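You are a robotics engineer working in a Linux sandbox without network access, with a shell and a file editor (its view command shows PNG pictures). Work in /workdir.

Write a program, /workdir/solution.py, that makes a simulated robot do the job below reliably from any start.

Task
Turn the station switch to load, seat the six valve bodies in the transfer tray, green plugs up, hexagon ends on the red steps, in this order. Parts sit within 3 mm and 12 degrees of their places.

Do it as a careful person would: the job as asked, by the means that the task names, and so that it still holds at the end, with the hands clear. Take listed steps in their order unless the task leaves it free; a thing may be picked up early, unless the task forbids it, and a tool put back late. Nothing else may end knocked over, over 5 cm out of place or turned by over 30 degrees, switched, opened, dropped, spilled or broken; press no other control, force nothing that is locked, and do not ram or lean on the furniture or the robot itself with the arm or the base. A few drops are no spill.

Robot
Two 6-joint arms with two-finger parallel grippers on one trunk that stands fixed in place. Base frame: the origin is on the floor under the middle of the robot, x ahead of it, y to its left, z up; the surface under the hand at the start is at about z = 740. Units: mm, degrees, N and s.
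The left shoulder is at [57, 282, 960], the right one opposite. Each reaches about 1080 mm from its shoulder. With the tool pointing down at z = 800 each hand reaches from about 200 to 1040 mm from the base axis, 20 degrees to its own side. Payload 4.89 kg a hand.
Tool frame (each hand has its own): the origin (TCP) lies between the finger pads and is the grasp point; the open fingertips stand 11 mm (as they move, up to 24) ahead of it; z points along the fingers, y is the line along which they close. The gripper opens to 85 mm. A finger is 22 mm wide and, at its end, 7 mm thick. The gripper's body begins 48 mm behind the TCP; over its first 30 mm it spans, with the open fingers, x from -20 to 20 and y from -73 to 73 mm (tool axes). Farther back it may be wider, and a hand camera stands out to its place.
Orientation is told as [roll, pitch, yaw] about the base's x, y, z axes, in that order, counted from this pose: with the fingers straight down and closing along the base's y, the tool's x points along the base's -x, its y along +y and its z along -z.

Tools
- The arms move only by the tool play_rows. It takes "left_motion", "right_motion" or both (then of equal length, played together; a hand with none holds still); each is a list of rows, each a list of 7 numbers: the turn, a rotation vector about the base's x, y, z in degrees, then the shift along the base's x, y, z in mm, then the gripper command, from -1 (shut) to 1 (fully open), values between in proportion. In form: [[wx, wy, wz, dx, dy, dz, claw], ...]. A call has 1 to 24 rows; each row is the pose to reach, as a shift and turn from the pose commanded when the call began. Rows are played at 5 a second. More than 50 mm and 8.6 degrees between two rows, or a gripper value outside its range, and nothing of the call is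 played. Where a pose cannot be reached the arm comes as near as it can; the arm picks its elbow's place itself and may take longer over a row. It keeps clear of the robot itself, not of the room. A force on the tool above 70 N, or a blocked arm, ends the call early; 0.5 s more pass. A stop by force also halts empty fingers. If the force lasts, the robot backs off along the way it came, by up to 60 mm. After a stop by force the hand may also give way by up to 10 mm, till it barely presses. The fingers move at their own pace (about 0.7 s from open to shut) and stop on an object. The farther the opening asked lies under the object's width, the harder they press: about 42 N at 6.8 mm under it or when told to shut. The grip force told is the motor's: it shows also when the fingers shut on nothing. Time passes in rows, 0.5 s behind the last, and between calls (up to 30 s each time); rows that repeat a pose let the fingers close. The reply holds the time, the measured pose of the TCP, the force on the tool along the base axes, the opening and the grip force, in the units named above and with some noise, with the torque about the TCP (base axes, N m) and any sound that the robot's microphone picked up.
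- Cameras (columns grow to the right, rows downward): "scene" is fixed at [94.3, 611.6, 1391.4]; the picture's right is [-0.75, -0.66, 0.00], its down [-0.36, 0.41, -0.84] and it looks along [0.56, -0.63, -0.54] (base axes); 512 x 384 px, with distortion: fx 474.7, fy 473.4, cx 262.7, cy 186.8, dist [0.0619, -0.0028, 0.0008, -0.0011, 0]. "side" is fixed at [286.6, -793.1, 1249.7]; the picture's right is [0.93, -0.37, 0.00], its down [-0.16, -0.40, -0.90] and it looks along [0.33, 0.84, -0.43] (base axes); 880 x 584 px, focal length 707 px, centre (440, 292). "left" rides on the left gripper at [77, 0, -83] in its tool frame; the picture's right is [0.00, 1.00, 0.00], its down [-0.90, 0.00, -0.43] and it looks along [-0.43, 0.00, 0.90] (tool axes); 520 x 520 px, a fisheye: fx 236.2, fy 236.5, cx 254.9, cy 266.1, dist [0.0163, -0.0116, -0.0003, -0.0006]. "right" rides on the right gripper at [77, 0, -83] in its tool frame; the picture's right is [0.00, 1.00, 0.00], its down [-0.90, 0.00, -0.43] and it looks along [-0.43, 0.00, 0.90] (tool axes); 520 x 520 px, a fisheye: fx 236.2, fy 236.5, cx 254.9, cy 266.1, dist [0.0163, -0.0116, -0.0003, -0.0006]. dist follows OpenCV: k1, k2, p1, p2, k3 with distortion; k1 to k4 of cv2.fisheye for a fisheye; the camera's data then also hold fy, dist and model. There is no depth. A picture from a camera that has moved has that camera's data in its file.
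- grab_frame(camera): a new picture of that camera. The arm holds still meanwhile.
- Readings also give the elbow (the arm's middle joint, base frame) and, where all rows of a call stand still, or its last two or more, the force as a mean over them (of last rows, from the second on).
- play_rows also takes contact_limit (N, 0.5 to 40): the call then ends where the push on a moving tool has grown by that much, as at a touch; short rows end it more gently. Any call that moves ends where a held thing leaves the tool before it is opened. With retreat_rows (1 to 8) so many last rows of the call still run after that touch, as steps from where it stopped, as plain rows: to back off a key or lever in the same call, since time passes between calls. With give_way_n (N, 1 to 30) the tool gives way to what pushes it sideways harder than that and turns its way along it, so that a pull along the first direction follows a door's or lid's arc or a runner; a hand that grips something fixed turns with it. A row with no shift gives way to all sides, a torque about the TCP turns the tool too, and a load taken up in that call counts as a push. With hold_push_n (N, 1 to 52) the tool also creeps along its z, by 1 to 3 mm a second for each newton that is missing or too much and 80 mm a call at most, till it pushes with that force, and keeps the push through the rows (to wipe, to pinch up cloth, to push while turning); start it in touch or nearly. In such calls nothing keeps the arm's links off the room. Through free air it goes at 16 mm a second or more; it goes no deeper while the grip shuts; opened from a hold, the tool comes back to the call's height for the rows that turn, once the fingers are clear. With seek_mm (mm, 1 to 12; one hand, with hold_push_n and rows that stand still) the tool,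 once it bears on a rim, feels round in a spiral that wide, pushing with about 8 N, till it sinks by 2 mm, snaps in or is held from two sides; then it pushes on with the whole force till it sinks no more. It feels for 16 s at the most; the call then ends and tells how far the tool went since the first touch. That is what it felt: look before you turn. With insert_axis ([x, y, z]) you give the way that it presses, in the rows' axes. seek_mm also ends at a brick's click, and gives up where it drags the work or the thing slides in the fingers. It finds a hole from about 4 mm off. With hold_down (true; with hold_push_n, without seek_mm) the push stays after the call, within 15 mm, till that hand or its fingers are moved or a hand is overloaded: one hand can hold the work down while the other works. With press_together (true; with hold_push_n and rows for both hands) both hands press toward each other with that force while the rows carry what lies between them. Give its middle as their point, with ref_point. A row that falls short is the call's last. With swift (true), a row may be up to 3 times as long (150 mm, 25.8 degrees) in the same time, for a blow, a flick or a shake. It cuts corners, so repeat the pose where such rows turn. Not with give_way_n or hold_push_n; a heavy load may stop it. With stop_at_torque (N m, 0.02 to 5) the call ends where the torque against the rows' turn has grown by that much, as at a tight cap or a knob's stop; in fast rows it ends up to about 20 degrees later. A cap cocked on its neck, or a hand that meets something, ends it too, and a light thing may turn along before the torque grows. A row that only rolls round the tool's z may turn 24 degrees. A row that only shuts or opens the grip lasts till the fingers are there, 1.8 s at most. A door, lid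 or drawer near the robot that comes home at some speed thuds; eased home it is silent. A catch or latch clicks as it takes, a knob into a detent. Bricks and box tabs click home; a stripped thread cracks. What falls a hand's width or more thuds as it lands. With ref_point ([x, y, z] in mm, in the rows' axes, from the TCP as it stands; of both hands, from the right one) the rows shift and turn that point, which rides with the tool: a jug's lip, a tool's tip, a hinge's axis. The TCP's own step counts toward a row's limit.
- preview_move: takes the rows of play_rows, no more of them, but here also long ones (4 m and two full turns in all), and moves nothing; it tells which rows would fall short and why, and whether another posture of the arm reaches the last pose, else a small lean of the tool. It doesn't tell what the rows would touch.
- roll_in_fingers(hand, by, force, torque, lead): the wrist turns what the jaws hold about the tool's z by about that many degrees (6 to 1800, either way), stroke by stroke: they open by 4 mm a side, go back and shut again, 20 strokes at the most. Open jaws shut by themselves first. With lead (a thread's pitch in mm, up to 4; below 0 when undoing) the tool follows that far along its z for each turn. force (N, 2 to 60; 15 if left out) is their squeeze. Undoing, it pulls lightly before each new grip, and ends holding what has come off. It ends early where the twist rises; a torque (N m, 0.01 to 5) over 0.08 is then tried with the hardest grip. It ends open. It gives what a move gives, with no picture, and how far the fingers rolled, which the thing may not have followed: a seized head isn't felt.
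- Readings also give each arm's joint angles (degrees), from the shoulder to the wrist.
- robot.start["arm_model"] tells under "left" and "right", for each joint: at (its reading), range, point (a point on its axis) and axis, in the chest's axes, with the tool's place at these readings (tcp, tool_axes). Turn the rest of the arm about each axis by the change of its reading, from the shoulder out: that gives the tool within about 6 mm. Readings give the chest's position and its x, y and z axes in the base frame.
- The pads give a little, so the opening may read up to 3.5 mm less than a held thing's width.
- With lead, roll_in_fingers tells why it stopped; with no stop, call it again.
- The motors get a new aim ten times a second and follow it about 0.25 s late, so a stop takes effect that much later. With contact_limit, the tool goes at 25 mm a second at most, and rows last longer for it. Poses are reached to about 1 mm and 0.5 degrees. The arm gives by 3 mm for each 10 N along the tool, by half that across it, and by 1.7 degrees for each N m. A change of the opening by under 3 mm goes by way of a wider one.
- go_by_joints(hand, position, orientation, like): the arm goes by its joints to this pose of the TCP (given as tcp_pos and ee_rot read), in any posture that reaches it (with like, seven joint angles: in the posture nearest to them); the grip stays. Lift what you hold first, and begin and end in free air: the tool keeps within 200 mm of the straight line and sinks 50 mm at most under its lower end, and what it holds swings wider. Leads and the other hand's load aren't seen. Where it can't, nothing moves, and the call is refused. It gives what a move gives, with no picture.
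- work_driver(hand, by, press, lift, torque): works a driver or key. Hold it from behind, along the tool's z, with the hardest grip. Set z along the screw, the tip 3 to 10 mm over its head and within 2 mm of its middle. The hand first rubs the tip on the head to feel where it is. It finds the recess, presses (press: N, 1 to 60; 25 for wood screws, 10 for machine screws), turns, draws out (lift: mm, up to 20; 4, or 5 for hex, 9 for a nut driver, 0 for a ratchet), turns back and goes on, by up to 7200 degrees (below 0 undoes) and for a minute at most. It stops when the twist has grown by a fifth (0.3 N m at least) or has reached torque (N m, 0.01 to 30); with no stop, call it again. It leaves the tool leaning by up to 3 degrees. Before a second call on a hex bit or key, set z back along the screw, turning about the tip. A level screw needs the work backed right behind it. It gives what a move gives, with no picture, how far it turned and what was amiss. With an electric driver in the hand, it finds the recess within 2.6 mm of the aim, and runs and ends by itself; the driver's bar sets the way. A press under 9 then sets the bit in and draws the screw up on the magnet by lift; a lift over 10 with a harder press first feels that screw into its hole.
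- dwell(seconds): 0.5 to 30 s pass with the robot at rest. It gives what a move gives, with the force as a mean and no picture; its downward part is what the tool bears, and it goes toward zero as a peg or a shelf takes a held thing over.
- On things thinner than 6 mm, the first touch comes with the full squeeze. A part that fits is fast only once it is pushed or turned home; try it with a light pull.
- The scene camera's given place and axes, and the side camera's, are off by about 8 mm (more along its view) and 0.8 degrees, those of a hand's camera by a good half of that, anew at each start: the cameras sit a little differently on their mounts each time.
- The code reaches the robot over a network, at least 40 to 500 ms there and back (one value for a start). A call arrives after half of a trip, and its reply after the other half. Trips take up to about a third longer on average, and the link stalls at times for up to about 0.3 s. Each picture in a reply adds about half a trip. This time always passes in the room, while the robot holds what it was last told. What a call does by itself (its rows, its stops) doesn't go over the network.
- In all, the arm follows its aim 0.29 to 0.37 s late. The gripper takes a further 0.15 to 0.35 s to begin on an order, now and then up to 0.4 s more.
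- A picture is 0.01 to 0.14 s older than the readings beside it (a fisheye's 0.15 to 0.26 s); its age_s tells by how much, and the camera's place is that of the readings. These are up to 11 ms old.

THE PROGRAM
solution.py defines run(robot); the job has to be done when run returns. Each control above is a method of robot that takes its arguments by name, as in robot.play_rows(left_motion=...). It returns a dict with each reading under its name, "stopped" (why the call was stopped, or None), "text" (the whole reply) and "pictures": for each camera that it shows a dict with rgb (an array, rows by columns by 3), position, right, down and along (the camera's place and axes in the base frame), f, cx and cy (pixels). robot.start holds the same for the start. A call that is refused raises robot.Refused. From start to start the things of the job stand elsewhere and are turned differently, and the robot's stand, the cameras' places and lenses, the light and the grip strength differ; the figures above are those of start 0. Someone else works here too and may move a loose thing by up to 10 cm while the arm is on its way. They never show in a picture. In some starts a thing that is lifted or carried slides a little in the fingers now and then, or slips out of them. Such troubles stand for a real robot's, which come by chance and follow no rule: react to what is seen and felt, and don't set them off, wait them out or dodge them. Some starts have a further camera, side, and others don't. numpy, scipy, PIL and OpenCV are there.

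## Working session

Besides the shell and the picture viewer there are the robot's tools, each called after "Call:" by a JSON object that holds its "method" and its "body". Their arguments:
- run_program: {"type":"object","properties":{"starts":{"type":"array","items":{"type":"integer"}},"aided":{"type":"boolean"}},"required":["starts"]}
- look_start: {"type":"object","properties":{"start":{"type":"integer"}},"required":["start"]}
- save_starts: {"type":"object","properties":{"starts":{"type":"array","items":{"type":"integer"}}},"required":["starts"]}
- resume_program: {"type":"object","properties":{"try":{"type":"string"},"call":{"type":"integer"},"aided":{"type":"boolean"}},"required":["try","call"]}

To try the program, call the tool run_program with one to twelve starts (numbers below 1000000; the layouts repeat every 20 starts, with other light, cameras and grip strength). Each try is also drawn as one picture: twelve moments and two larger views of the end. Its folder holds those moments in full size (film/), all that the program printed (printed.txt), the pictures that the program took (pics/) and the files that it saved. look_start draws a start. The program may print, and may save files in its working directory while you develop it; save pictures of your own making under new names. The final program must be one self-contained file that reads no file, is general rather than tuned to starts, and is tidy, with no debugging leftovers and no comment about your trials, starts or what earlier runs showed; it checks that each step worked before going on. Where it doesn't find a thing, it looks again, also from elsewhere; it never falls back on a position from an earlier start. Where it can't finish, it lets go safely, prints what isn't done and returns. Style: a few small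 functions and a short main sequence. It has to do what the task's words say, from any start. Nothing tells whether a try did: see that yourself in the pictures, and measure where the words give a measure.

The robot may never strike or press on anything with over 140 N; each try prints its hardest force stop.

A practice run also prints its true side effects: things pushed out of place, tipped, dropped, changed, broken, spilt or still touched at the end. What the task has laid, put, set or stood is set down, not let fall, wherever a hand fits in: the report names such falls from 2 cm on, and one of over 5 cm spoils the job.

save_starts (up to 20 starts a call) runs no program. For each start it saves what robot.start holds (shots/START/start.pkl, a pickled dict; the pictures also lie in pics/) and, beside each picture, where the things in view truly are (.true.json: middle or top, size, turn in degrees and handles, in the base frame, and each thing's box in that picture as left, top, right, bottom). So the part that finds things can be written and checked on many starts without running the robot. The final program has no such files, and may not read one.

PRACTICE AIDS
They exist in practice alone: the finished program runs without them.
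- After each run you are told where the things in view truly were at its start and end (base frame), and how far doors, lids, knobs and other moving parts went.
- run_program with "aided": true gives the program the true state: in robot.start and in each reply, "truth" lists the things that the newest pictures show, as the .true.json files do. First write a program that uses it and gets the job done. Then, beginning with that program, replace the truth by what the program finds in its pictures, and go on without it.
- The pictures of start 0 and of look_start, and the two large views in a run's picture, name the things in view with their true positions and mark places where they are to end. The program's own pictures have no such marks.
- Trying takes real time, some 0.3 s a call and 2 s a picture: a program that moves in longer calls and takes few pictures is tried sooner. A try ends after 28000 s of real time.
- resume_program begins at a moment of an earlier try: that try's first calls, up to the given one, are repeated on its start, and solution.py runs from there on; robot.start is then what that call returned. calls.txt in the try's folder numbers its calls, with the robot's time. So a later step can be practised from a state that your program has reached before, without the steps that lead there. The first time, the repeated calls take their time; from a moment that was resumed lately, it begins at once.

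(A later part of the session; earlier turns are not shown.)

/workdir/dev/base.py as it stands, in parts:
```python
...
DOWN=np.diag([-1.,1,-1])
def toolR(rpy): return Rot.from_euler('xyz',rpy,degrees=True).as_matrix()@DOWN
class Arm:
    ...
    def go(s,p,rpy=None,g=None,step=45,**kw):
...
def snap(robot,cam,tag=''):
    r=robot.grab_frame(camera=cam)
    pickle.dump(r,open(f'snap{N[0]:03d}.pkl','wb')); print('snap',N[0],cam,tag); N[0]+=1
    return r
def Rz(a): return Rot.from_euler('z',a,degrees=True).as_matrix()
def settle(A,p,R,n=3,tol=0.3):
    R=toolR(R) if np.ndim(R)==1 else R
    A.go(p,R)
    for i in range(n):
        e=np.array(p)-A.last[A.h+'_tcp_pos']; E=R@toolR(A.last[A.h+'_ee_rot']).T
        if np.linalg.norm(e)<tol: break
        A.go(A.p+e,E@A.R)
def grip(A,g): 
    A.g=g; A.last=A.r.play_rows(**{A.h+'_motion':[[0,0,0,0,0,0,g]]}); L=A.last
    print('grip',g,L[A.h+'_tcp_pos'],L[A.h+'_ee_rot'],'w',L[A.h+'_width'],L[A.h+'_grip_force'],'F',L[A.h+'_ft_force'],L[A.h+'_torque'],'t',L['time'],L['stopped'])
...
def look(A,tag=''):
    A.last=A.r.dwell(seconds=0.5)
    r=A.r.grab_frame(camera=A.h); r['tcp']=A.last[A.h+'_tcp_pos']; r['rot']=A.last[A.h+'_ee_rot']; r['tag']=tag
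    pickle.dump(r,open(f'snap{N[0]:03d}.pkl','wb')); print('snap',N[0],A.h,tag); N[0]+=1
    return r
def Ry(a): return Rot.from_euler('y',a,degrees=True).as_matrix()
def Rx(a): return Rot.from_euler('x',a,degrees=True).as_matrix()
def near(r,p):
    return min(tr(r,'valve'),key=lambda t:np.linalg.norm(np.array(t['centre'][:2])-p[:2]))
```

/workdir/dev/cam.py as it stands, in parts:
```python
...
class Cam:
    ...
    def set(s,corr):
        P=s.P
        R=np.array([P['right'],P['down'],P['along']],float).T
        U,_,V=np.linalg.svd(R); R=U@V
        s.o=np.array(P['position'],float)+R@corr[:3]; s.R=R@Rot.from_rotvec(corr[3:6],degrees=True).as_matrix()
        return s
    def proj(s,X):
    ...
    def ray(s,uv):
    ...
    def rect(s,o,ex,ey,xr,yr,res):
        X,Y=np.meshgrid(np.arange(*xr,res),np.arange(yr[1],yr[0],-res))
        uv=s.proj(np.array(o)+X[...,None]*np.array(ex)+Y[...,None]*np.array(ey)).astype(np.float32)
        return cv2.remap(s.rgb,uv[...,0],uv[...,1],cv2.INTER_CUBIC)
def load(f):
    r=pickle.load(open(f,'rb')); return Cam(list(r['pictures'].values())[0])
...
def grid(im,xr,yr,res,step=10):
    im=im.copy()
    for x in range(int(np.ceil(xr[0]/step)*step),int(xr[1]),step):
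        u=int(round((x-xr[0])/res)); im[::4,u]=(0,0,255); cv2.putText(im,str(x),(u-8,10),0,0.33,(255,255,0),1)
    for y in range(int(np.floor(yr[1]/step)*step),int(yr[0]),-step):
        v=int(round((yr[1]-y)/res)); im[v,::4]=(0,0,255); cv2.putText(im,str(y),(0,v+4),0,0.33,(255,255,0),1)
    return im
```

View /workdir/m.png

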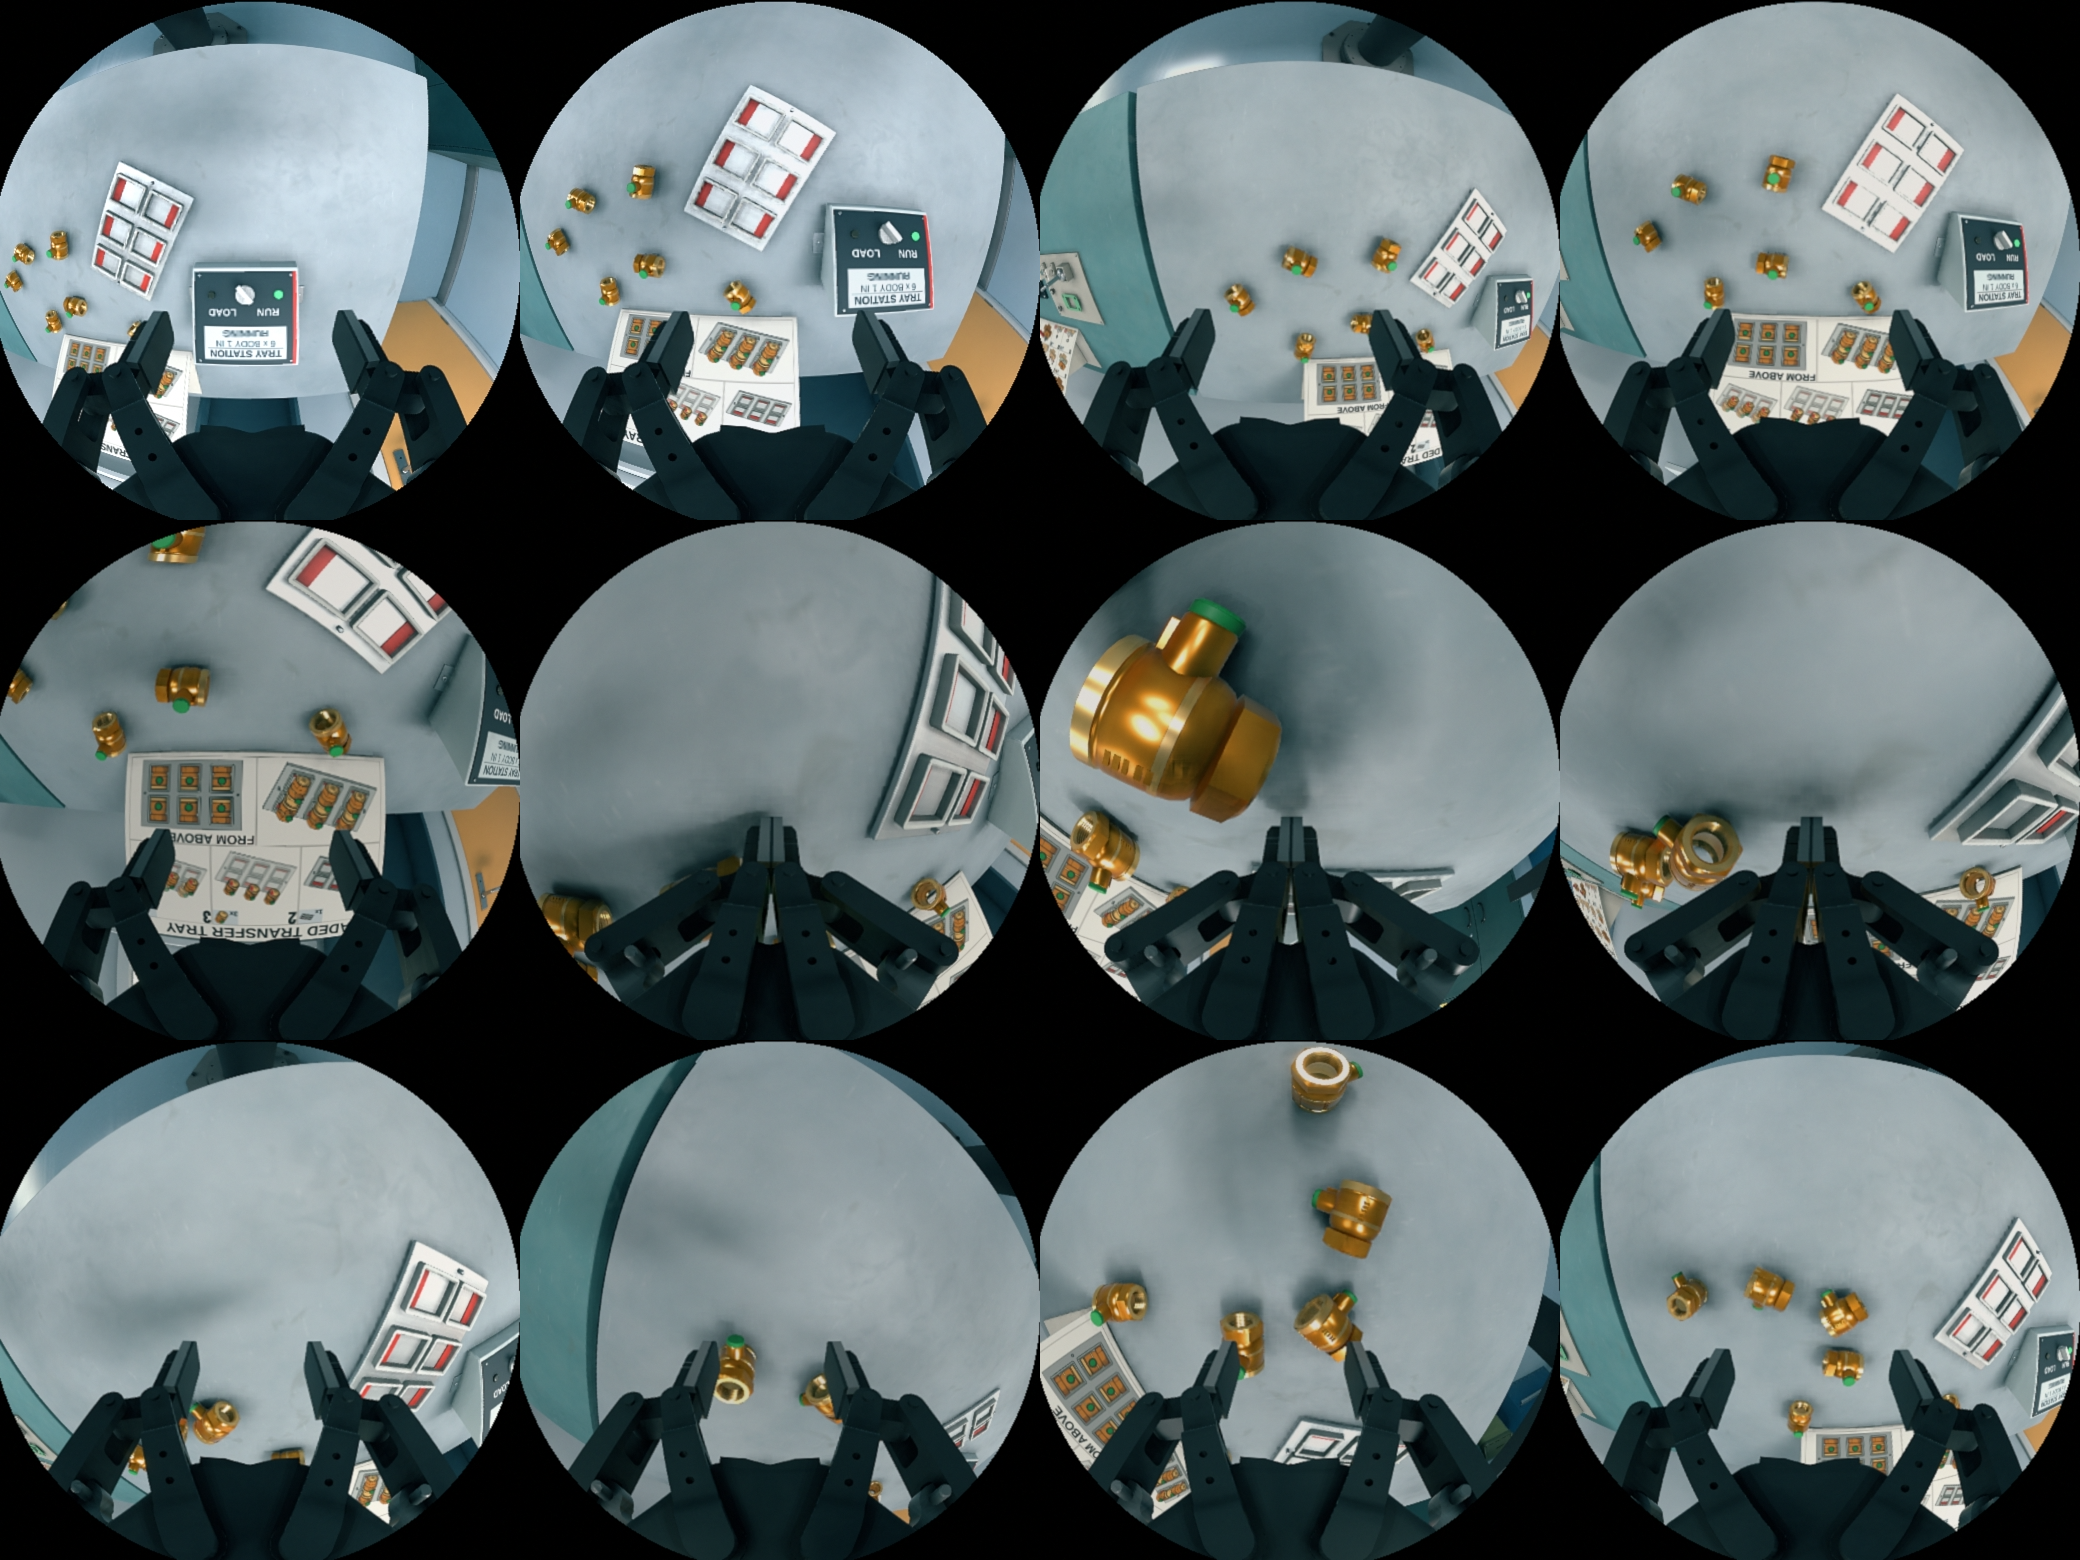

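```bash
cd /workdir; f=runs/004_start10/printed.txt; sed -n '70,76p' $f | cut -c1-600
python3 - <<'E'
import pickle,numpy as np,cv2
ims=[pickle.load(open(f'runs/004_start10/snap{i:03d}.pkl','rb')) for i in range(48)]
for i in range(21,36):
    print(i,ims[i]['tag'],[(t['centre'],t['yaw'],t['tilt']) for t in ims[i]['truth'] if 'valve' in t['name'] and abs(t['centre'][0]-702)<60 and abs(t['centre'][1]+200)<90])
def g(i): return list(ims[i]['pictures'].values())[0]['rgb']
M=np.vstack([np.hstack([g(i)[60:460] for i in row]) for row in ([23,24,27],[28,31,32])])
cv2.imwrite('m.png',M[...,::-1])
E
```

```text
snap 31 right valve
go right [ 732.9 -188.   821.3] -> [732.7, -187.8, 822.2] [0.2, 30.3, -17.8] w 85.3 0.1 F [0.5, 0.0, 0.5] t 136.7 None []
snap 32 right valve
go right [ 701.5 -205.5  847.1] -> [701.7, -205.8, 848.0] [17.0, -0.1, -17.8] w 77.0 0.1 F [0.8, 0.2, 0.3] t 139.9 None []
go right [ 708.5 -183.8  772.5] -> [705.3, -192.0, 803.7] [16.4, 0.3, -17.8] w 77.0 0.7 F [-0.2, -0.4, 1.1] t 141.1 stopped in row 2 (right hand): the force on the tool passed its limit at 70 N (the readings are from after the stop); the commanded pose is now the measured one []
go right [ 711.7 -175.6  741.3] -> [707.4, -183.6, 772.5] [17.1, 0.0, -17.8] w 77.0 0.0 F [-0.6, -0.1, -0.4] t 142.3 None []
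grip -1 [707.6, -183.6, 772.5] [17.1, -0.1, -17.9] w 0.0 20.8 F [0.6, -0.2, 0.1] [0.02, -0.01, -0.02] t 144.1 None
21 tray [([702.0, -178.0, 769.0], -18.0, 0)]
22 tray [([702.0, -178.0, 769.0], -18.0, 0)]
23 valve [([728.0, -225.0, 769.0], -16.0, 0)]
24 valve [([728.0, -225.0, 769.0], -16.0, 0)]
25 valve [([728.0, -225.0, 769.0], -16.0, 0)]
26 valve [([728.0, -225.0, 769.0], -16.0, 0)]
27 valve [([728.0, -225.0, 769.0], -16.0, 0)]
28 valve [([728.0, -225.0, 769.0], -16.0, 0)]
29 valve [([728.0, -225.0, 769.0], -16.0, 0)]
30 valve [([728.0, -225.0, 769.0], -16.0, 0)]
31 valve [([728.0, -225.0, 769.0], -16.0, 0)]
32 valve [([728.0, -225.0, 769.0], -16.0, 0)]
33 roll [([730.0, -227.0, 768.0], -87.0, 37)]
34 roll [([730.0, -227.0, 768.0], -87.0, 37)]
35 roll [([707.0, -264.0, 758.0], -55.0, 112)]
```

View /workdir/m.png

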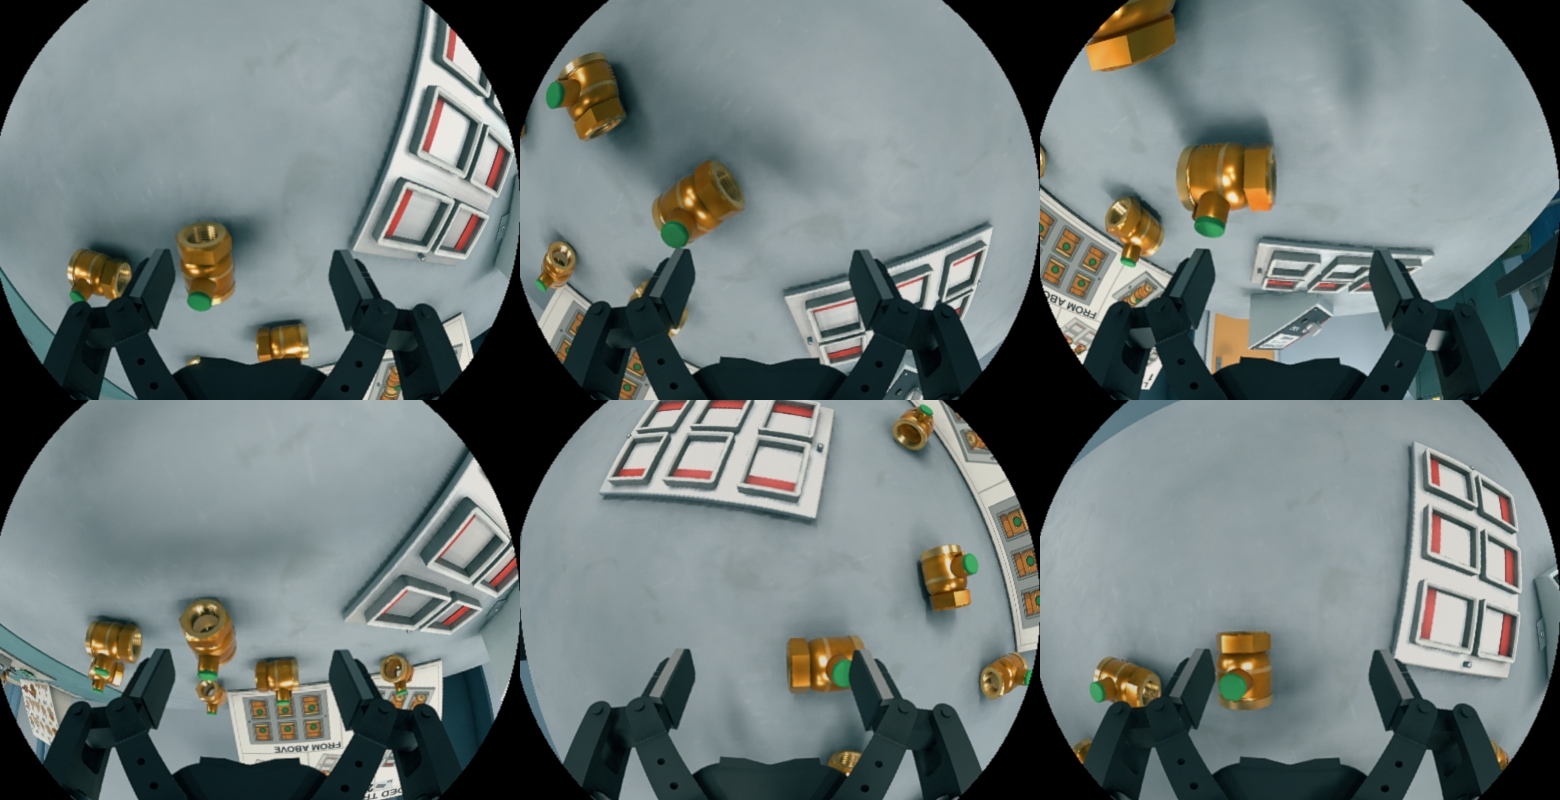

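```bash
cd /workdir; cat >> dev/cam.py <<'E'
def fields(rgb):
    r,g,b=cv2.split(cv2.GaussianBlur(rgb.astype(np.float32),(0,0),0.6))
    return dict(red=r+b-2*g-1.0*np.abs(g-b)*0, body=g-b, green=np.minimum(g-r,2.5*(g-b)))
def edges(f,floor,k=5):
    h=f-np.maximum(0.5*cv2.dilate(f,np.ones((k,k),np.uint8)),floor)
    out=[]
    for a,b,d in((h[:,:-1],h[:,1:],(1,0)),(h[:-1],h[1:],(0,1))):
        v,u=np.nonzero((a>0)!=(b>0)); t=a[v,u]/(a[v,u]-b[v,u])
        out.append(np.stack([u+t*d[0],v+t*d[1]],1))
    return np.vstack(out),h>0
E
cat > dev/fit_tray.py <<'E'
import sys; sys.path.insert(0,'dev')
from cam import *
from scipy.optimize import least_squares
sets=[('004_start10',range(14,23),[699,21,149]),('004_start10',range(7,11),[699,21,149]),('002_start0',range(5,10),[593,106,-30])]
def resid(C,uv,T,g):
    pitch,w,yo,yi,zs,zr,bleed,zr2=g; zf=10
    R=Rz(T[3]); o=(C.o-[T[0],T[1],T[2]])@R; v=C.ray(uv)@R
    at=lambda z:o[:2]+v[:,:2]*((z-o[2])/v[:,2])[:,None]
    s=at(zs); cx=np.clip(np.round(s[:,0]/pitch),-1,1)*pitch; sy=np.sign(s[:,1]); f=at(zf); t=at(zr)
    d=np.max([abs(s[:,0]-cx)-w,abs(t[:,0]-cx)-w,s[:,1]*sy-yo,t[:,1]*sy-yo,yi-np.maximum(s[:,1]*sy,f[:,1]*sy),9-t[:,1]*sy],0)
    return d*236*abs(v[:,2])**1.5/(o[2]-zs)-bleed
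g0=np.array([78,23,67,51,12.5,20,0,0.])
D=[]
for run,idx,T in sets:
    cs=[]
    for i in idx:
        C=load(f'runs/{run}/snap{i:03d}.pkl'); uv,_=edges(fields(C.rgb)['red'],25)
        uv=uv[C.ray(uv)[:,2]<-0.3]
        uv=uv[abs(resid(C,uv,[*T[:2],740,T[2]],g0))<7]; cs.append((C,uv))
    D.append(cs)
def F(x,split=False):
    out=[]
    for k,cs in enumerate(D):
        y=x[8+10*k:18+10*k]
        for C,uv in cs: out.append(resid(C.set(y[4:]),uv,y[:4],x[:8]))
    if split: return out
    return np.concatenate(out+[[(x[10+10*k]-740)*30] for k in range(3)]+[[x[7]]])
x0=np.concatenate([g0]+[[*T[:2],740,T[2],0,0,0,0,0,0] for _,_,T in sets])
for fs in(2,0.4):
    x0=least_squares(F,x0,loss='cauchy',f_scale=fs).x
np.set_printoptions(precision=2,suppress=True)
print(x0[:8]); print(x0[8:].reshape(3,10)); print([(len(r),round(float(np.median(abs(r))),2)) for r in F(x0,True)])
np.save('dev/corr.npy',x0[8:].reshape(3,10)[:,4:])
for k,cs in enumerate(D):
    y=x0[8+10*k:18+10*k]
    for C,uv in cs:
        s=least_squares(lambda T:resid(C,uv,T,x0[:8]),y[:4],loss='cauchy',f_scale=.4)
        print(k,s.x-y[:4],np.median(abs(s.fun)).round(2))
E
python3 dev/fit_tray.py
python3 - <<'E'
import sys; sys.path.insert(0,'dev')
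from cam import *
from base import toolR
np.set_printoptions(precision=2,suppress=True)
for i in list(range(0,33,2)):
    r=pickle.load(open(f'runs/004_start10/snap{i:03d}.pkl','rb')); C=load(f'runs/004_start10/snap{i:03d}.pkl'); Rt=toolR(r['rot'])
    Rn=np.array([[0,1,0],[-.9028,0,-.4301],[-.4301,0,.9028]]).T
    print(i,list(r['pictures']),r['rot'],C.o-(r['tcp']+Rt@[77,0,-83]),Rot.from_matrix(C.R@(Rt@Rn).T).as_rotvec(degrees=True))
E
```

```text
[75.68 21.86 64.25 49.35 11.52 18.7  -0.22 -0.  ]
[[699.3   20.35 740.94 149.34   1.64  -2.08  -1.37  -0.32   0.17  -0.13]
 [699.62  21.13 740.   143.7    8.84  -1.91   3.27  -0.5   -2.2    5.55]
 [593.68 105.79 740.   -29.72  -1.7   -4.24   1.12   0.03   0.27  -0.51]]
[(778, 0.17), (840, 0.15), (832, 0.18), (848, 0.14), (864, 0.13), (840, 0.14), (743, 0.13), (832, 0.15), (770, 0.15), (788, 0.17), (800, 0.15), (694, 0.19), (700, 0.2), (572, 0.15), (630, 0.17), (723, 0.16), (629, 0.2), (660, 0.2)]
0 [-0.28 -0.02  0.01  0.  ] 0.14
0 [0.11 0.09 0.07 0.03] 0.11
0 [ 0.13 -0.24  0.06  0.  ] 0.12
0 [ 0.16 -0.06  0.   -0.01] 0.12
0 [ 0.03  0.01 -0.08  0.01] 0.14
0 [ 0.01 -0.02 -0.19  0.01] 0.13
0 [-0.17  0.16 -0.15 -0.04] 0.11
0 [-0.04  0.15  0.42  0.01] 0.15
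0 [ 0.12 -0.17 -0.01 -0.01] 0.12
1 [ 0.05 -0.01 -0.19 -0.02] 0.17
1 [ 0.01  0.04 -0.16  0.01] 0.15
1 [ 0.14 -0.2   0.19  0.01] 0.16
1 [-0.06  0.18  0.22  0.01] 0.18
2 [-0.06 -0.    0.05 -0.02] 0.16
2 [ 0.14 -0.05 -0.11  0.03] 0.17
2 [ 0.12 -0.06  0.01  0.  ] 0.15
2 [-0.12  0.03 -0.08 -0.04] 0.16
2 [0.02 0.05 0.19 0.04] 0.18
0 ['left'] [0.0, 0.0, 0.0] [ 0.9 -0.3 -0.2] [ 0.01  0.06 -0.02]
2 ['left'] [0.2, -30.0, -0.2] [ 0.98 -0.39 -0.18] [0.08 0.11 0.05]
4 ['left'] [-22.0, -24.0, 44.8] [ 0.83 -0.14 -0.28] [ 0.04  0.03 -0.05]
6 ['left'] [0.0, -31.8, -0.1] [ 0.88 -0.59 -0.07] [0.06 0.05 0.03]
8 ['left'] [0.1, 0.1, 80.1] [ 0.77 -0.46 -0.13] [ 0.09  0.1  -0.05]
10 ['left'] [0.2, 0.0, 153.9] [ 0.62 -0.08 -0.2 ] [ 0.01  0.06 -0.06]
12 ['right'] [0.0, 0.0, 0.0] [ 0.2 -1.1  0.2] [ 0.04  0.07 -0.04]
14 ['right'] [-0.1, -0.1, -0.1] [ 0.54 -1.18  0.33] [ 0.02  0.05 -0.03]
16 ['right'] [0.1, -0.1, 179.9] [ 0.36 -1.11  0.33] [-0.01  0.1  -0.01]
18 ['right'] [0.0, 0.0, -10.0] [ 0.73 -1.27 -0.1 ] [ 0.01  0.08 -0.  ]
20 ['right'] [0.0, -25.0, 0.0] [ 0.36 -1.    0.02] [0.04 0.07 0.01]
22 ['right'] [-19.9, -0.2, 0.0] [ 0.77 -1.05  0.43] [ 0.01  0.07 -0.05]
24 ['right'] [0.0, -0.2, 41.9] [ 0.43 -0.78  0.27] [0.05 0.02 0.04]
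26 ['right'] [0.1, 0.1, 161.9] [ 0.1  -0.66  0.47] [ 0.03  0.12 -0.07]
28 ['right'] [0.1, -29.9, -18.0] [ 0.38 -1.07  0.13] [-0.03  0.08 -0.05]
30 ['right'] [0.1, -0.2, -137.7] [ 0.33 -1.12  0.47] [ 0.02  0.11 -0.04]
32 ['right'] [0.1, 30.3, -17.9] [ 0.36 -1.12  0.09] [ 0.06  0.01 -0.07]
```

```bash
cd /workdir; cat > dev/fit_valve.py <<'E'
import sys; sys.path.insert(0,'dev')
from cam import *
from scipy.optimize import least_squares
from scipy.ndimage import binary_fill_holes
np.set_printoptions(precision=2,suppress=True,linewidth=150)
corr=np.load('dev/corr.npy')
def ring(x,r,n=24): a=np.arange(n)*2*np.pi/n; return np.c_[np.full(n,x),r*np.cos(a),r*np.sin(a)]
names='x0 xh rh rc rn xm rm xs rb xr rr x1 xp rs z0 rp z1 bleed'.split()
g0=np.array([-27,-14,21.4,18,16,-9,19,-2,20.7,20,21,27,8,7.5,34,8,38,0.])
def model(g):
    x0,xh,rh,rc,rn,xm,rm,xs,rb,xr,rr,x1,xp,rs,z0,rp,z1,_=g
    up=lambda z,r:ring(z,r,16)[:,[1,2,0]]+[xp,0,0]
    return [np.vstack([ring(x0,rc),ring(x0+1.5,rh,6),ring(xh,rh,6)]),np.vstack([ring(xh,rn),ring(xm,rm),ring(xs,rb),ring(xr,rb)]),
      np.vstack([ring(xr,rr),ring(x1-.7,rr),ring(x1,rr-.7)]),np.vstack([up(10,rs),up(z0,rs)]),np.vstack([up(z0,rp),up(z1-.8,rp),up(z1,rp-.8)])]
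def dist(C,rays,R,p,parts):
    w=p-C.o; D=np.linalg.norm(w); w=w/D; a=np.cross(w,[.3,.5,.1]); a/=np.linalg.norm(a); B=np.stack([a,np.cross(w,a),w],1)
    q=rays@B; q=q[:,:2]/q[:,2:]*D; out=[]
    for P in parts:
        m=(P@R.T+p-C.o)@B; m=m[:,:2]/m[:,2:]*D
        h=m[cv2.convexHull(m.astype(np.float32),returnPoints=False)[:,0]]; e=np.roll(h,-1,0)-h; n=e[:,::-1]*[1,-1]/np.linalg.norm(e,axis=1)[:,None]
        out.append((q@n.T-(h*n).sum(1)).max(1))
    return np.min(out,0)*236/D
def pose(y): return Rot.from_euler('xyz',y[3:6],degrees=True).as_matrix(),y[:3]
objs=[([728,-225,761,0,0,-16],[('004_start10',i,0) for i in (23,24,25,26,27,28,29,30,32)]),
      ([562,-243,761,0,0,117],[('002_start0',i,2) for i in (11,12,13,14)]+[('003_start0',4,2),('003_start0',5,2)]),
      ([469,-311,761,0,0,-158],[('002_start0',i,2) for i in (11,12)]+[('003_start0',i,2) for i in (7,20,21)])]
D=[]
for y,vs in objs:
    o=[]
    for run,i,k in vs:
        C=load(f'runs/{run}/snap{i:03d}.pkl').set(corr[k]); f=fields(C.rgb); R,p=pose(np.array(y,float))
        rb=C.ray(edges(f['body'],14)[0]); rg=C.ray(edges(f['green'],45)[0])
        rb=rb[(abs(dist(C,rb,R,p,model(g0)))<4)&(rb@(p-C.o)>0)]; rg=rg[(abs(dist(C,rg,R,p,model(g0)[-1:]))<4)&(rg@(p-C.o)>0)]
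        o.append((C,rb,rg))
    D.append(o)
n=len(g0)
def F(x,split=False):
    M=model(x[:n]); out=[]
    for k,o in enumerate(D):
        R,p=pose(x[n+6*k:n+6*k+6])
        for C,rb,rg in o: out+=[dist(C,rb,R,p,M)-x[n-1],dist(C,rg,R,p,M[-1:])-x[n-1]]
    if split: return out
    return np.concatenate(out+[(x[:n]-g0)*.1,[(x[0]+x[11])*20],(x[n+2::6]-761)*.5])
x=np.concatenate([g0]+[y for y,_ in objs])
for fs in(1,.4): x=least_squares(F,x,loss='cauchy',f_scale=fs,max_nfev=25).x
print(dict(zip(names,x[:n].round(1).tolist()))); print(x[n:].reshape(-1,6)); print([round(float(np.median(abs(r))),2) for r in F(x,True) if len(r)])
ims=[]
for k,o in enumerate(D[:2]):
    R,p=pose(x[n+6*k:n+6*k+6])
    for C,rb,rg in o:
        c=C.proj(p+[0,0,6]).astype(int); W=65; im=cv2.resize(cv2.getRectSubPix(C.rgb,(2*W,2*W),(float(c[0])-.5,float(c[1])-.5)),None,fx=3,fy=3,interpolation=cv2.INTER_CUBIC)
        T=lambda X:((C.proj(X)-c+W+.5)*3-.5)
        for P in model(x[:n]): cv2.polylines(im,[cv2.convexHull(np.round(T(P@R.T+p)).astype(np.int32))],True,(0,0,255),1)
        for u,v in T(C.o+rb*100): im[int(v+.5)%390,int(u+.5)%390]=(255,0,255)
        ims.append(im)
cv2.imwrite('m.png',np.vstack([np.hstack(ims[i*5:i*5+5]) for i in range(3)])[...,::-1])
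E
python3 dev/fit_valve.py
python3 - <<'E'
import sys; sys.path.insert(0,'dev')
from cam import *
corr=np.load('dev/corr.npy')
C=load('runs/004_start10/snap006.pkl'); a=np.radians(32)
up=[np.cos(a),0,np.sin(a)]
xr=(-100,100); yr=(-70,130); res=.3
A=grid(C.rect([794,235,796],[0,-1,0],up,xr,yr,res),xr,yr,res)
C=load('runs/004_start10/snap013.pkl').set(corr[0]); a=np.radians(63); R=Rz(-1)
xr=(-240,240); yr=(-30,330); res=.54
B=grid(C.rect(np.array([1086,-115,740])+R@[-96.5,0,0],R@[0,-1,0],R@[np.cos(a),0,np.sin(a)],xr,yr,res),xr,yr,res,20)
h=min(len(A),len(B)); cv2.imwrite('m2.png',np.hstack([A[:h],B[:h]])[...,::-1])
E
```

```text
{'x0': -26.6, 'xh': -13.8, 'rh': 20.7, 'rc': 17.5, 'rn': 7.2, 'xm': -10.8, 'rm': 17.8, 'xs': -3.2, 'rb': 20.3, 'xr': 21.9, 'rr': 20.7, 'x1': 26.6, 'xp': 6.1, 'rs': 8.5, 'z0': 34.3, 'rp': 8.3, 'z1': 37.9, 'bleed': -0.1}
[[ 727.61 -225.42  760.61    0.32   -0.15  -16.53]
 [ 562.79 -242.94  760.16    0.17   -0.17  117.2 ]
 [ 470.29 -311.16  759.53    0.35    0.59 -157.5 ]]
[0.46, 0.15, 0.34, 0.36, 0.49, 0.3, 0.37, 0.37, 0.44, 0.3, 0.44, 0.22, 0.29, 0.39, 0.49, 0.37, 0.26, 0.48, 0.29, 0.41, 0.24, 0.39, 0.26, 0.16, 0.27, 0.4, 0.21, 0.28, 0.36, 0.3, 0.62, 0.71, 0.63, 0.85, 0.33, 0.27, 0.3, 0.32, 0.25, 0.38]
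```

View /workdir/m.png

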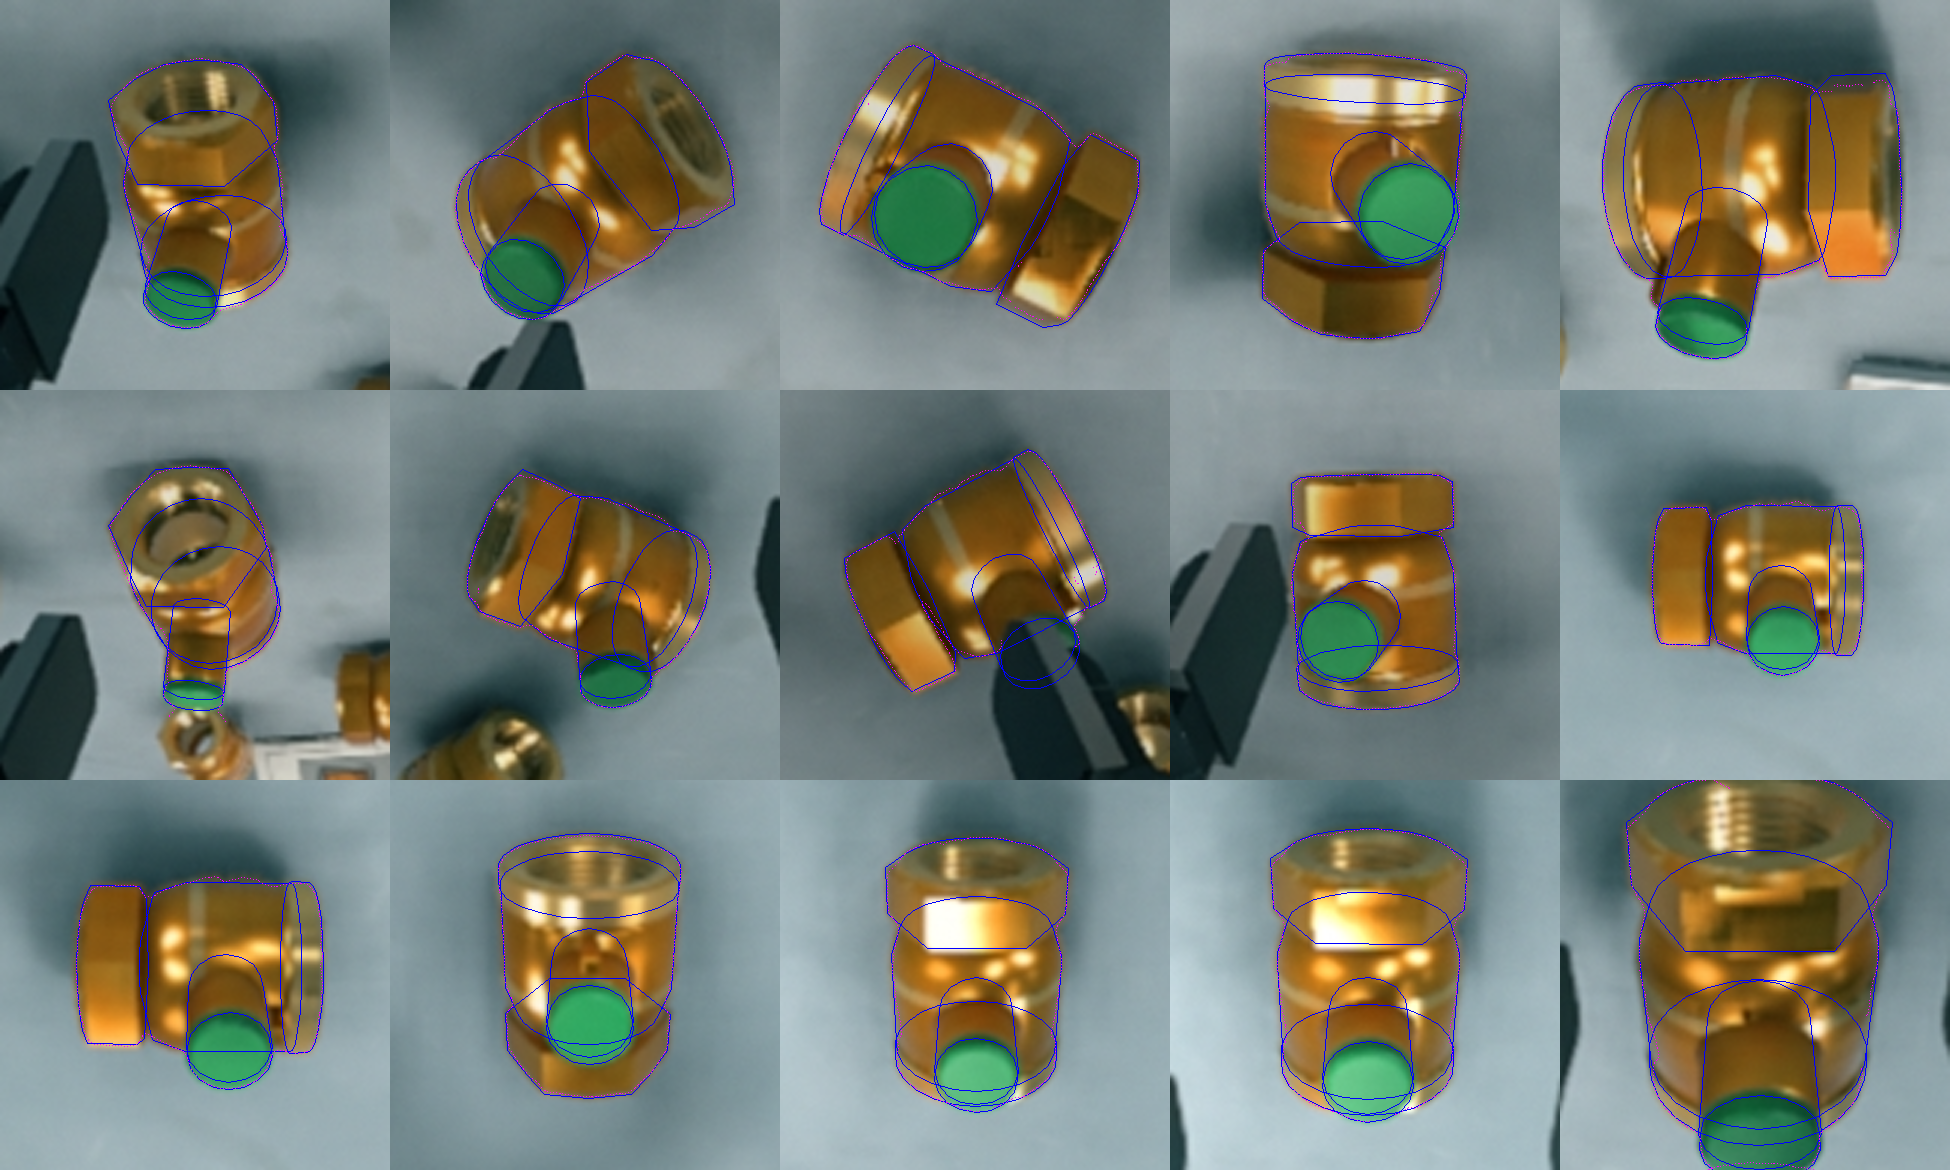

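View /workdir/m2.png

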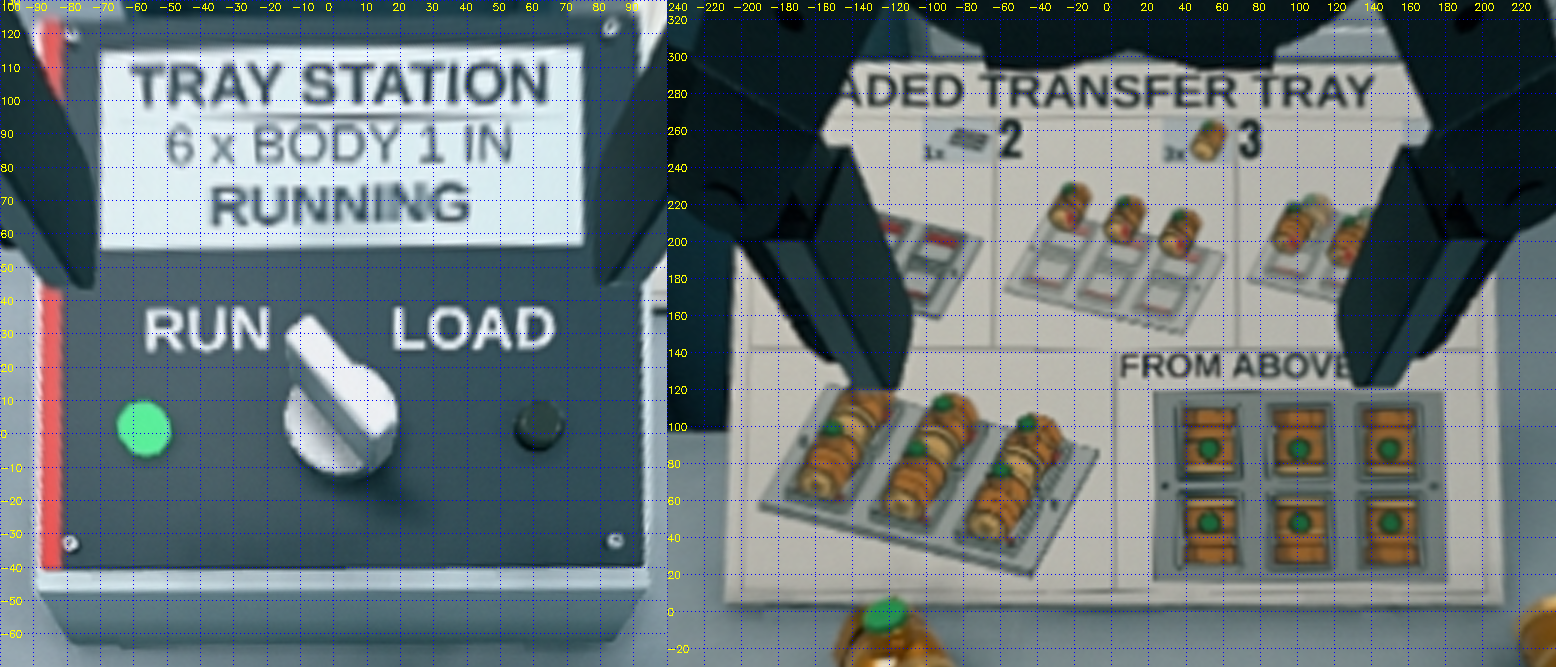

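```bash
cd /workdir; cat > dev/e4.py <<'E'
def sync(A,r): A.p=np.array(r[A.h+'_tcp_pos']); A.R=toolR(r[A.h+'_ee_rot'])
def touch(A,d,lim=4):
    n=int(np.ceil(np.linalg.norm(d)/4)); r=A.r.play_rows(**{A.h+'_motion':[[0,0,0,*(np.array(d)*i/n),A.g] for i in range(1,n+1)]},contact_limit=lim)
    print('touch',r[A.h+'_tcp_pos'],r[A.h+'_width'],r[A.h+'_ft_force'],bool(r['stopped'])); 
    if r['stopped']: sync(A,r)
    else: A.p=A.p+d
def run(robot):
    R=Arm(robot,'right'); L=Arm(robot,'left')
    L.go([450,520,1100])
    c=np.array([286.6,-793.1,1249.7]); al=np.array([0.3326,0.8415,-0.4258]); dn=np.array([-0.1565,-0.396,-0.9048]); rt=np.array([.93,-.3676,0])
    p=c+al*520+dn*70
    Ra=np.stack([np.cross(al,dn),al,dn],1); U,_,V=np.linalg.svd(Ra); Ra=U@V
    for Rt,g in ((Ra,1),(Ra@Rz(90),1),(Ra@Rz(90),0.45),(Ra@Rz(90),0.0)):
        R.go(p,Rt,g=g); r=robot.dwell(seconds=1); print('POSE',r['right_tcp_pos'],r['right_ee_rot'],r['right_width']); snap(robot,'side')
    R.go([560,-100,900],[0,0,0])
    for g in (1,0.45,0,-0.8):
        R.go([560,-100,785],g=g); touch(R,[0,0,-40]); R.go([560,-100,790])
    R.go([560,-100,900],g=0.6)
    def grab(V,Rrel,dx,back,name,dz=761):
        r=look(R); t=near(r,V); yaw=t['yaw']; print(name,'before',t)
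        cc=np.array([*t['centre'][:2],dz])+Rz(yaw)[:,0]*dx; Rt=Rz(yaw)@Rrel@DOWN
        R.go(cc-Rt[:,2]*back+[0,0,90],Rt,g=0.8); settle(R,cc-Rt[:,2]*back+[0,0,40],Rt,n=1); touch(R,[0,0,-40]); grip(R,-1); r=look(R,name); print(name,near(r,V))
        R.go(R.p+[0,0,40]); r=look(R,name); print(name,near(r,V))
        return yaw,cc
    def put(V,name):
        touch(R,[0,0,-60]); r=look(R,name); print(name,'touch',near(r,V)); grip(R,0.8); R.go(R.p+[0,0,90]); robot.dwell(seconds=3); r=look(R,name); print(name,'left',near(r,V))
    V=np.array([562,-243])
    R.go([562,-243,900],[0,0,90])
    grab(V,Rx(17),8,12,'roll'); put(V,'roll')
    grab(V,Rz(-90)@Ry(-25),0,15,'end'); put(V,'end')
    for a in (4,8,12,17,24):
        yaw,cc=grab(V,np.eye(3),8,14,f'stab{a}')
        Q=Rz(yaw)@Rx(a)@Rz(-yaw); ctr=cc+[0,0,40]; R.go(ctr+Q@(R.p-ctr),Q@R.R); put(V,f'stab{a}')
        if near(look(R),V)['tilt']>30: break
E
cat dev/base.py dev/e4.py > solution.py
```

```text
(no output)
```

Call:
{"method": "run_program", "body": {"starts": [0], "aided": true}}

```text
start 0: the program ran to its end; ended at 217 s after 160 calls; force stops 0; side effects: none; picture: runs/005_start0/film.png
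truly, at the start (base frame, mm): station switch middle [638.0, 335.0, 806.0], turned to -40.0 degrees (shut -40.0, open 40.0); transfer tray middle [593.0, 106.0, 751.0], turned -30.0 degrees; plugged valve body middle [773.0, -222.0, 769.0], turned -136.0 degrees; plugged valve body middle [751.0, -134.0, 769.0], turned 3.0 degrees; plugged valve body middle [469.0, -311.0, 769.0], turned -158.0 degrees; plugged valve body middle [731.0, -307.0, 769.0], turned 25.0 degrees; plugged valve body middle [562.0, -243.0, 769.0], turned 117.0 degrees; plugged valve body middle [446.0, -72.0, 769.0], turned -99.0 degrees
truly, at the end (base frame, mm): station switch middle [638.0, 335.0, 806.0], turned to -40.0 degrees (shut -40.0, open 40.0); transfer tray middle [593.0, 106.0, 751.0], turned -30.0 degrees; plugged valve body middle [773.0, -222.0, 769.0], turned -136.0 degrees; plugged valve body middle [751.0, -134.0, 769.0], turned 3.0 degrees; plugged valve body middle [469.0, -311.0, 769.0], turned -158.0 degrees; plugged valve body middle [731.0, -307.0, 769.0], turned 25.0 degrees; plugged valve body middle [598.0, -223.0, 758.0], turned 117.0 degrees; plugged valve body middle [446.0, -72.0, 769.0], turned -99.0 degrees; leaflet middle [921.0, -4.0, 873.0], turned -90.0 degrees
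truly, parts that move: station switch turns from -40 (shut) to 40 (open) degrees: -40 at the start, -40 to -40 on the way, -40 at the end
] w 42.2 41.8 F [0.1, 0.1, -3.1] t 174.8 None []
touch [553.6, -236.9, 776.5] 42.2 [-0.2, 0.1, -2.5] True
snap 29 right stab12
stab12 touch {'centre': [557.0, -246.0, 770.0], 'size': [54.0, 43.0, 59.0], 'yaw': 117.0, 'tilt': 12, 'foot_top_z': [737.0, 804.0]}
grip 0.8 [554.0, -237.7, 776.6] [11.8, -0.2, 116.9] w 76.6 0.1 F [0.6, 0.1, 0.1] [0.0, 0.01, 0.01] t 180.8 None
go right [ 553.6 -236.9  866.5] -> [549.8, -238.4, 867.3] [11.8, 0.1, 116.9] w 76.6 0.2 F [-0.7, 0.4, 0.1] t 182.0 None []
snap 30 right stab12
stab12 left {'centre': [551.0, -249.0, 769.0], 'size': [54.0, 43.0, 59.0], 'yaw': 117.0, 'tilt': 0, 'foot_top_z': [740.0, 799.0]}
snap 31 right 
snap 32 right 
stab17 before {'centre': [551.0, -249.0, 769.0], 'size': [54.0, 43.0, 59.0], 'yaw': 117.0, 'tilt': 0, 'foot_top_z': [740.0, 799.0]}
go right [ 547.4 -241.9  865. ] -> [545.4, -243.0, 865.3] [0.2, 0.1, 117.4] w 76.6 0.0 F [0.6, -0.4, 0.4] t 190.9 None []
go right [ 547.4 -241.9  815. ] -> [542.7, -242.9, 815.8] [0.3, 0.0, 117.4] w 76.6 0.1 F [-0.5, -0.7, -0.1] t 192.1 None []
go right [ 552.  -240.8  814.2] -> [549.6, -241.5, 814.9] [0.3, 0.1, 116.9] w 76.6 0.0 F [0.0, 0.0, -0.2] t 193.1 None []
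touch [551.8, -241.1, 773.6] 76.6 [0.2, 0.6, 1.0] False
grip -1 [551.9, -241.3, 773.6] [-0.3, 0.4, 116.9] w 42.2 41.9 F [0.3, 0.5, -0.5] [0.04, -0.01, 0.0] t 198.4 None
snap 33 right stab17
stab17 {'centre': [555.0, -247.0, 770.0], 'size': [54.0, 43.0, 59.0], 'yaw': 117.0, 'tilt': 0, 'foot_top_z': [740.0, 799.0]}
go right [ 552.  -240.8  814.2] -> [552.2, -241.0, 814.0] [-0.2, 0.3, 116.9] w 42.2 41.7 F [0.1, 0.2, -2.8] t 200.8 None []
snap 34 right stab17
stab17 {'centre': [555.0, -246.0, 810.0], 'size': [54.0, 43.0, 59.0], 'yaw': 117.0, 'tilt': 0, 'foot_top_z': [780.0, 839.0]}
go right [ 555.3 -239.2  812.3] -> [555.0, -240.2, 812.6] [17.1, 0.3, 116.9] w 42.2 41.8 F [-0.2, 0.3, -2.6] t 203.5 None []
touch [555.8, -239.4, 773.8] 42.2 [0.0, 0.9, -3.1] True
snap 35 right stab17
stab17 touch {'centre': [558.0, -246.0, 770.0], 'size': [54.0, 43.0, 59.0], 'yaw': 117.0, 'tilt': 17, 'foot_top_z': [735.0, 805.0]}
grip 0.8 [555.6, -239.2, 773.8] [17.1, 0.3, 116.9] w 76.7 0.5 F [0.1, -0.2, 0.0] [-0.04, 0.03, -0.01] t 209.5 None
go right [ 555.8 -239.4  863.8] -> [555.4, -238.0, 865.1] [16.9, 0.3, 116.9] w 76.7 0.1 F [-0.5, 0.1, 0.3] t 210.7 None []
snap 36 right stab17
stab17 left {'centre': [598.0, -223.0, 758.0], 'size': [54.0, 43.0, 59.0], 'yaw': 117.0, 'tilt': 112, 'foot_top_z': [727.0, 789.0]}
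snap 37 right
```

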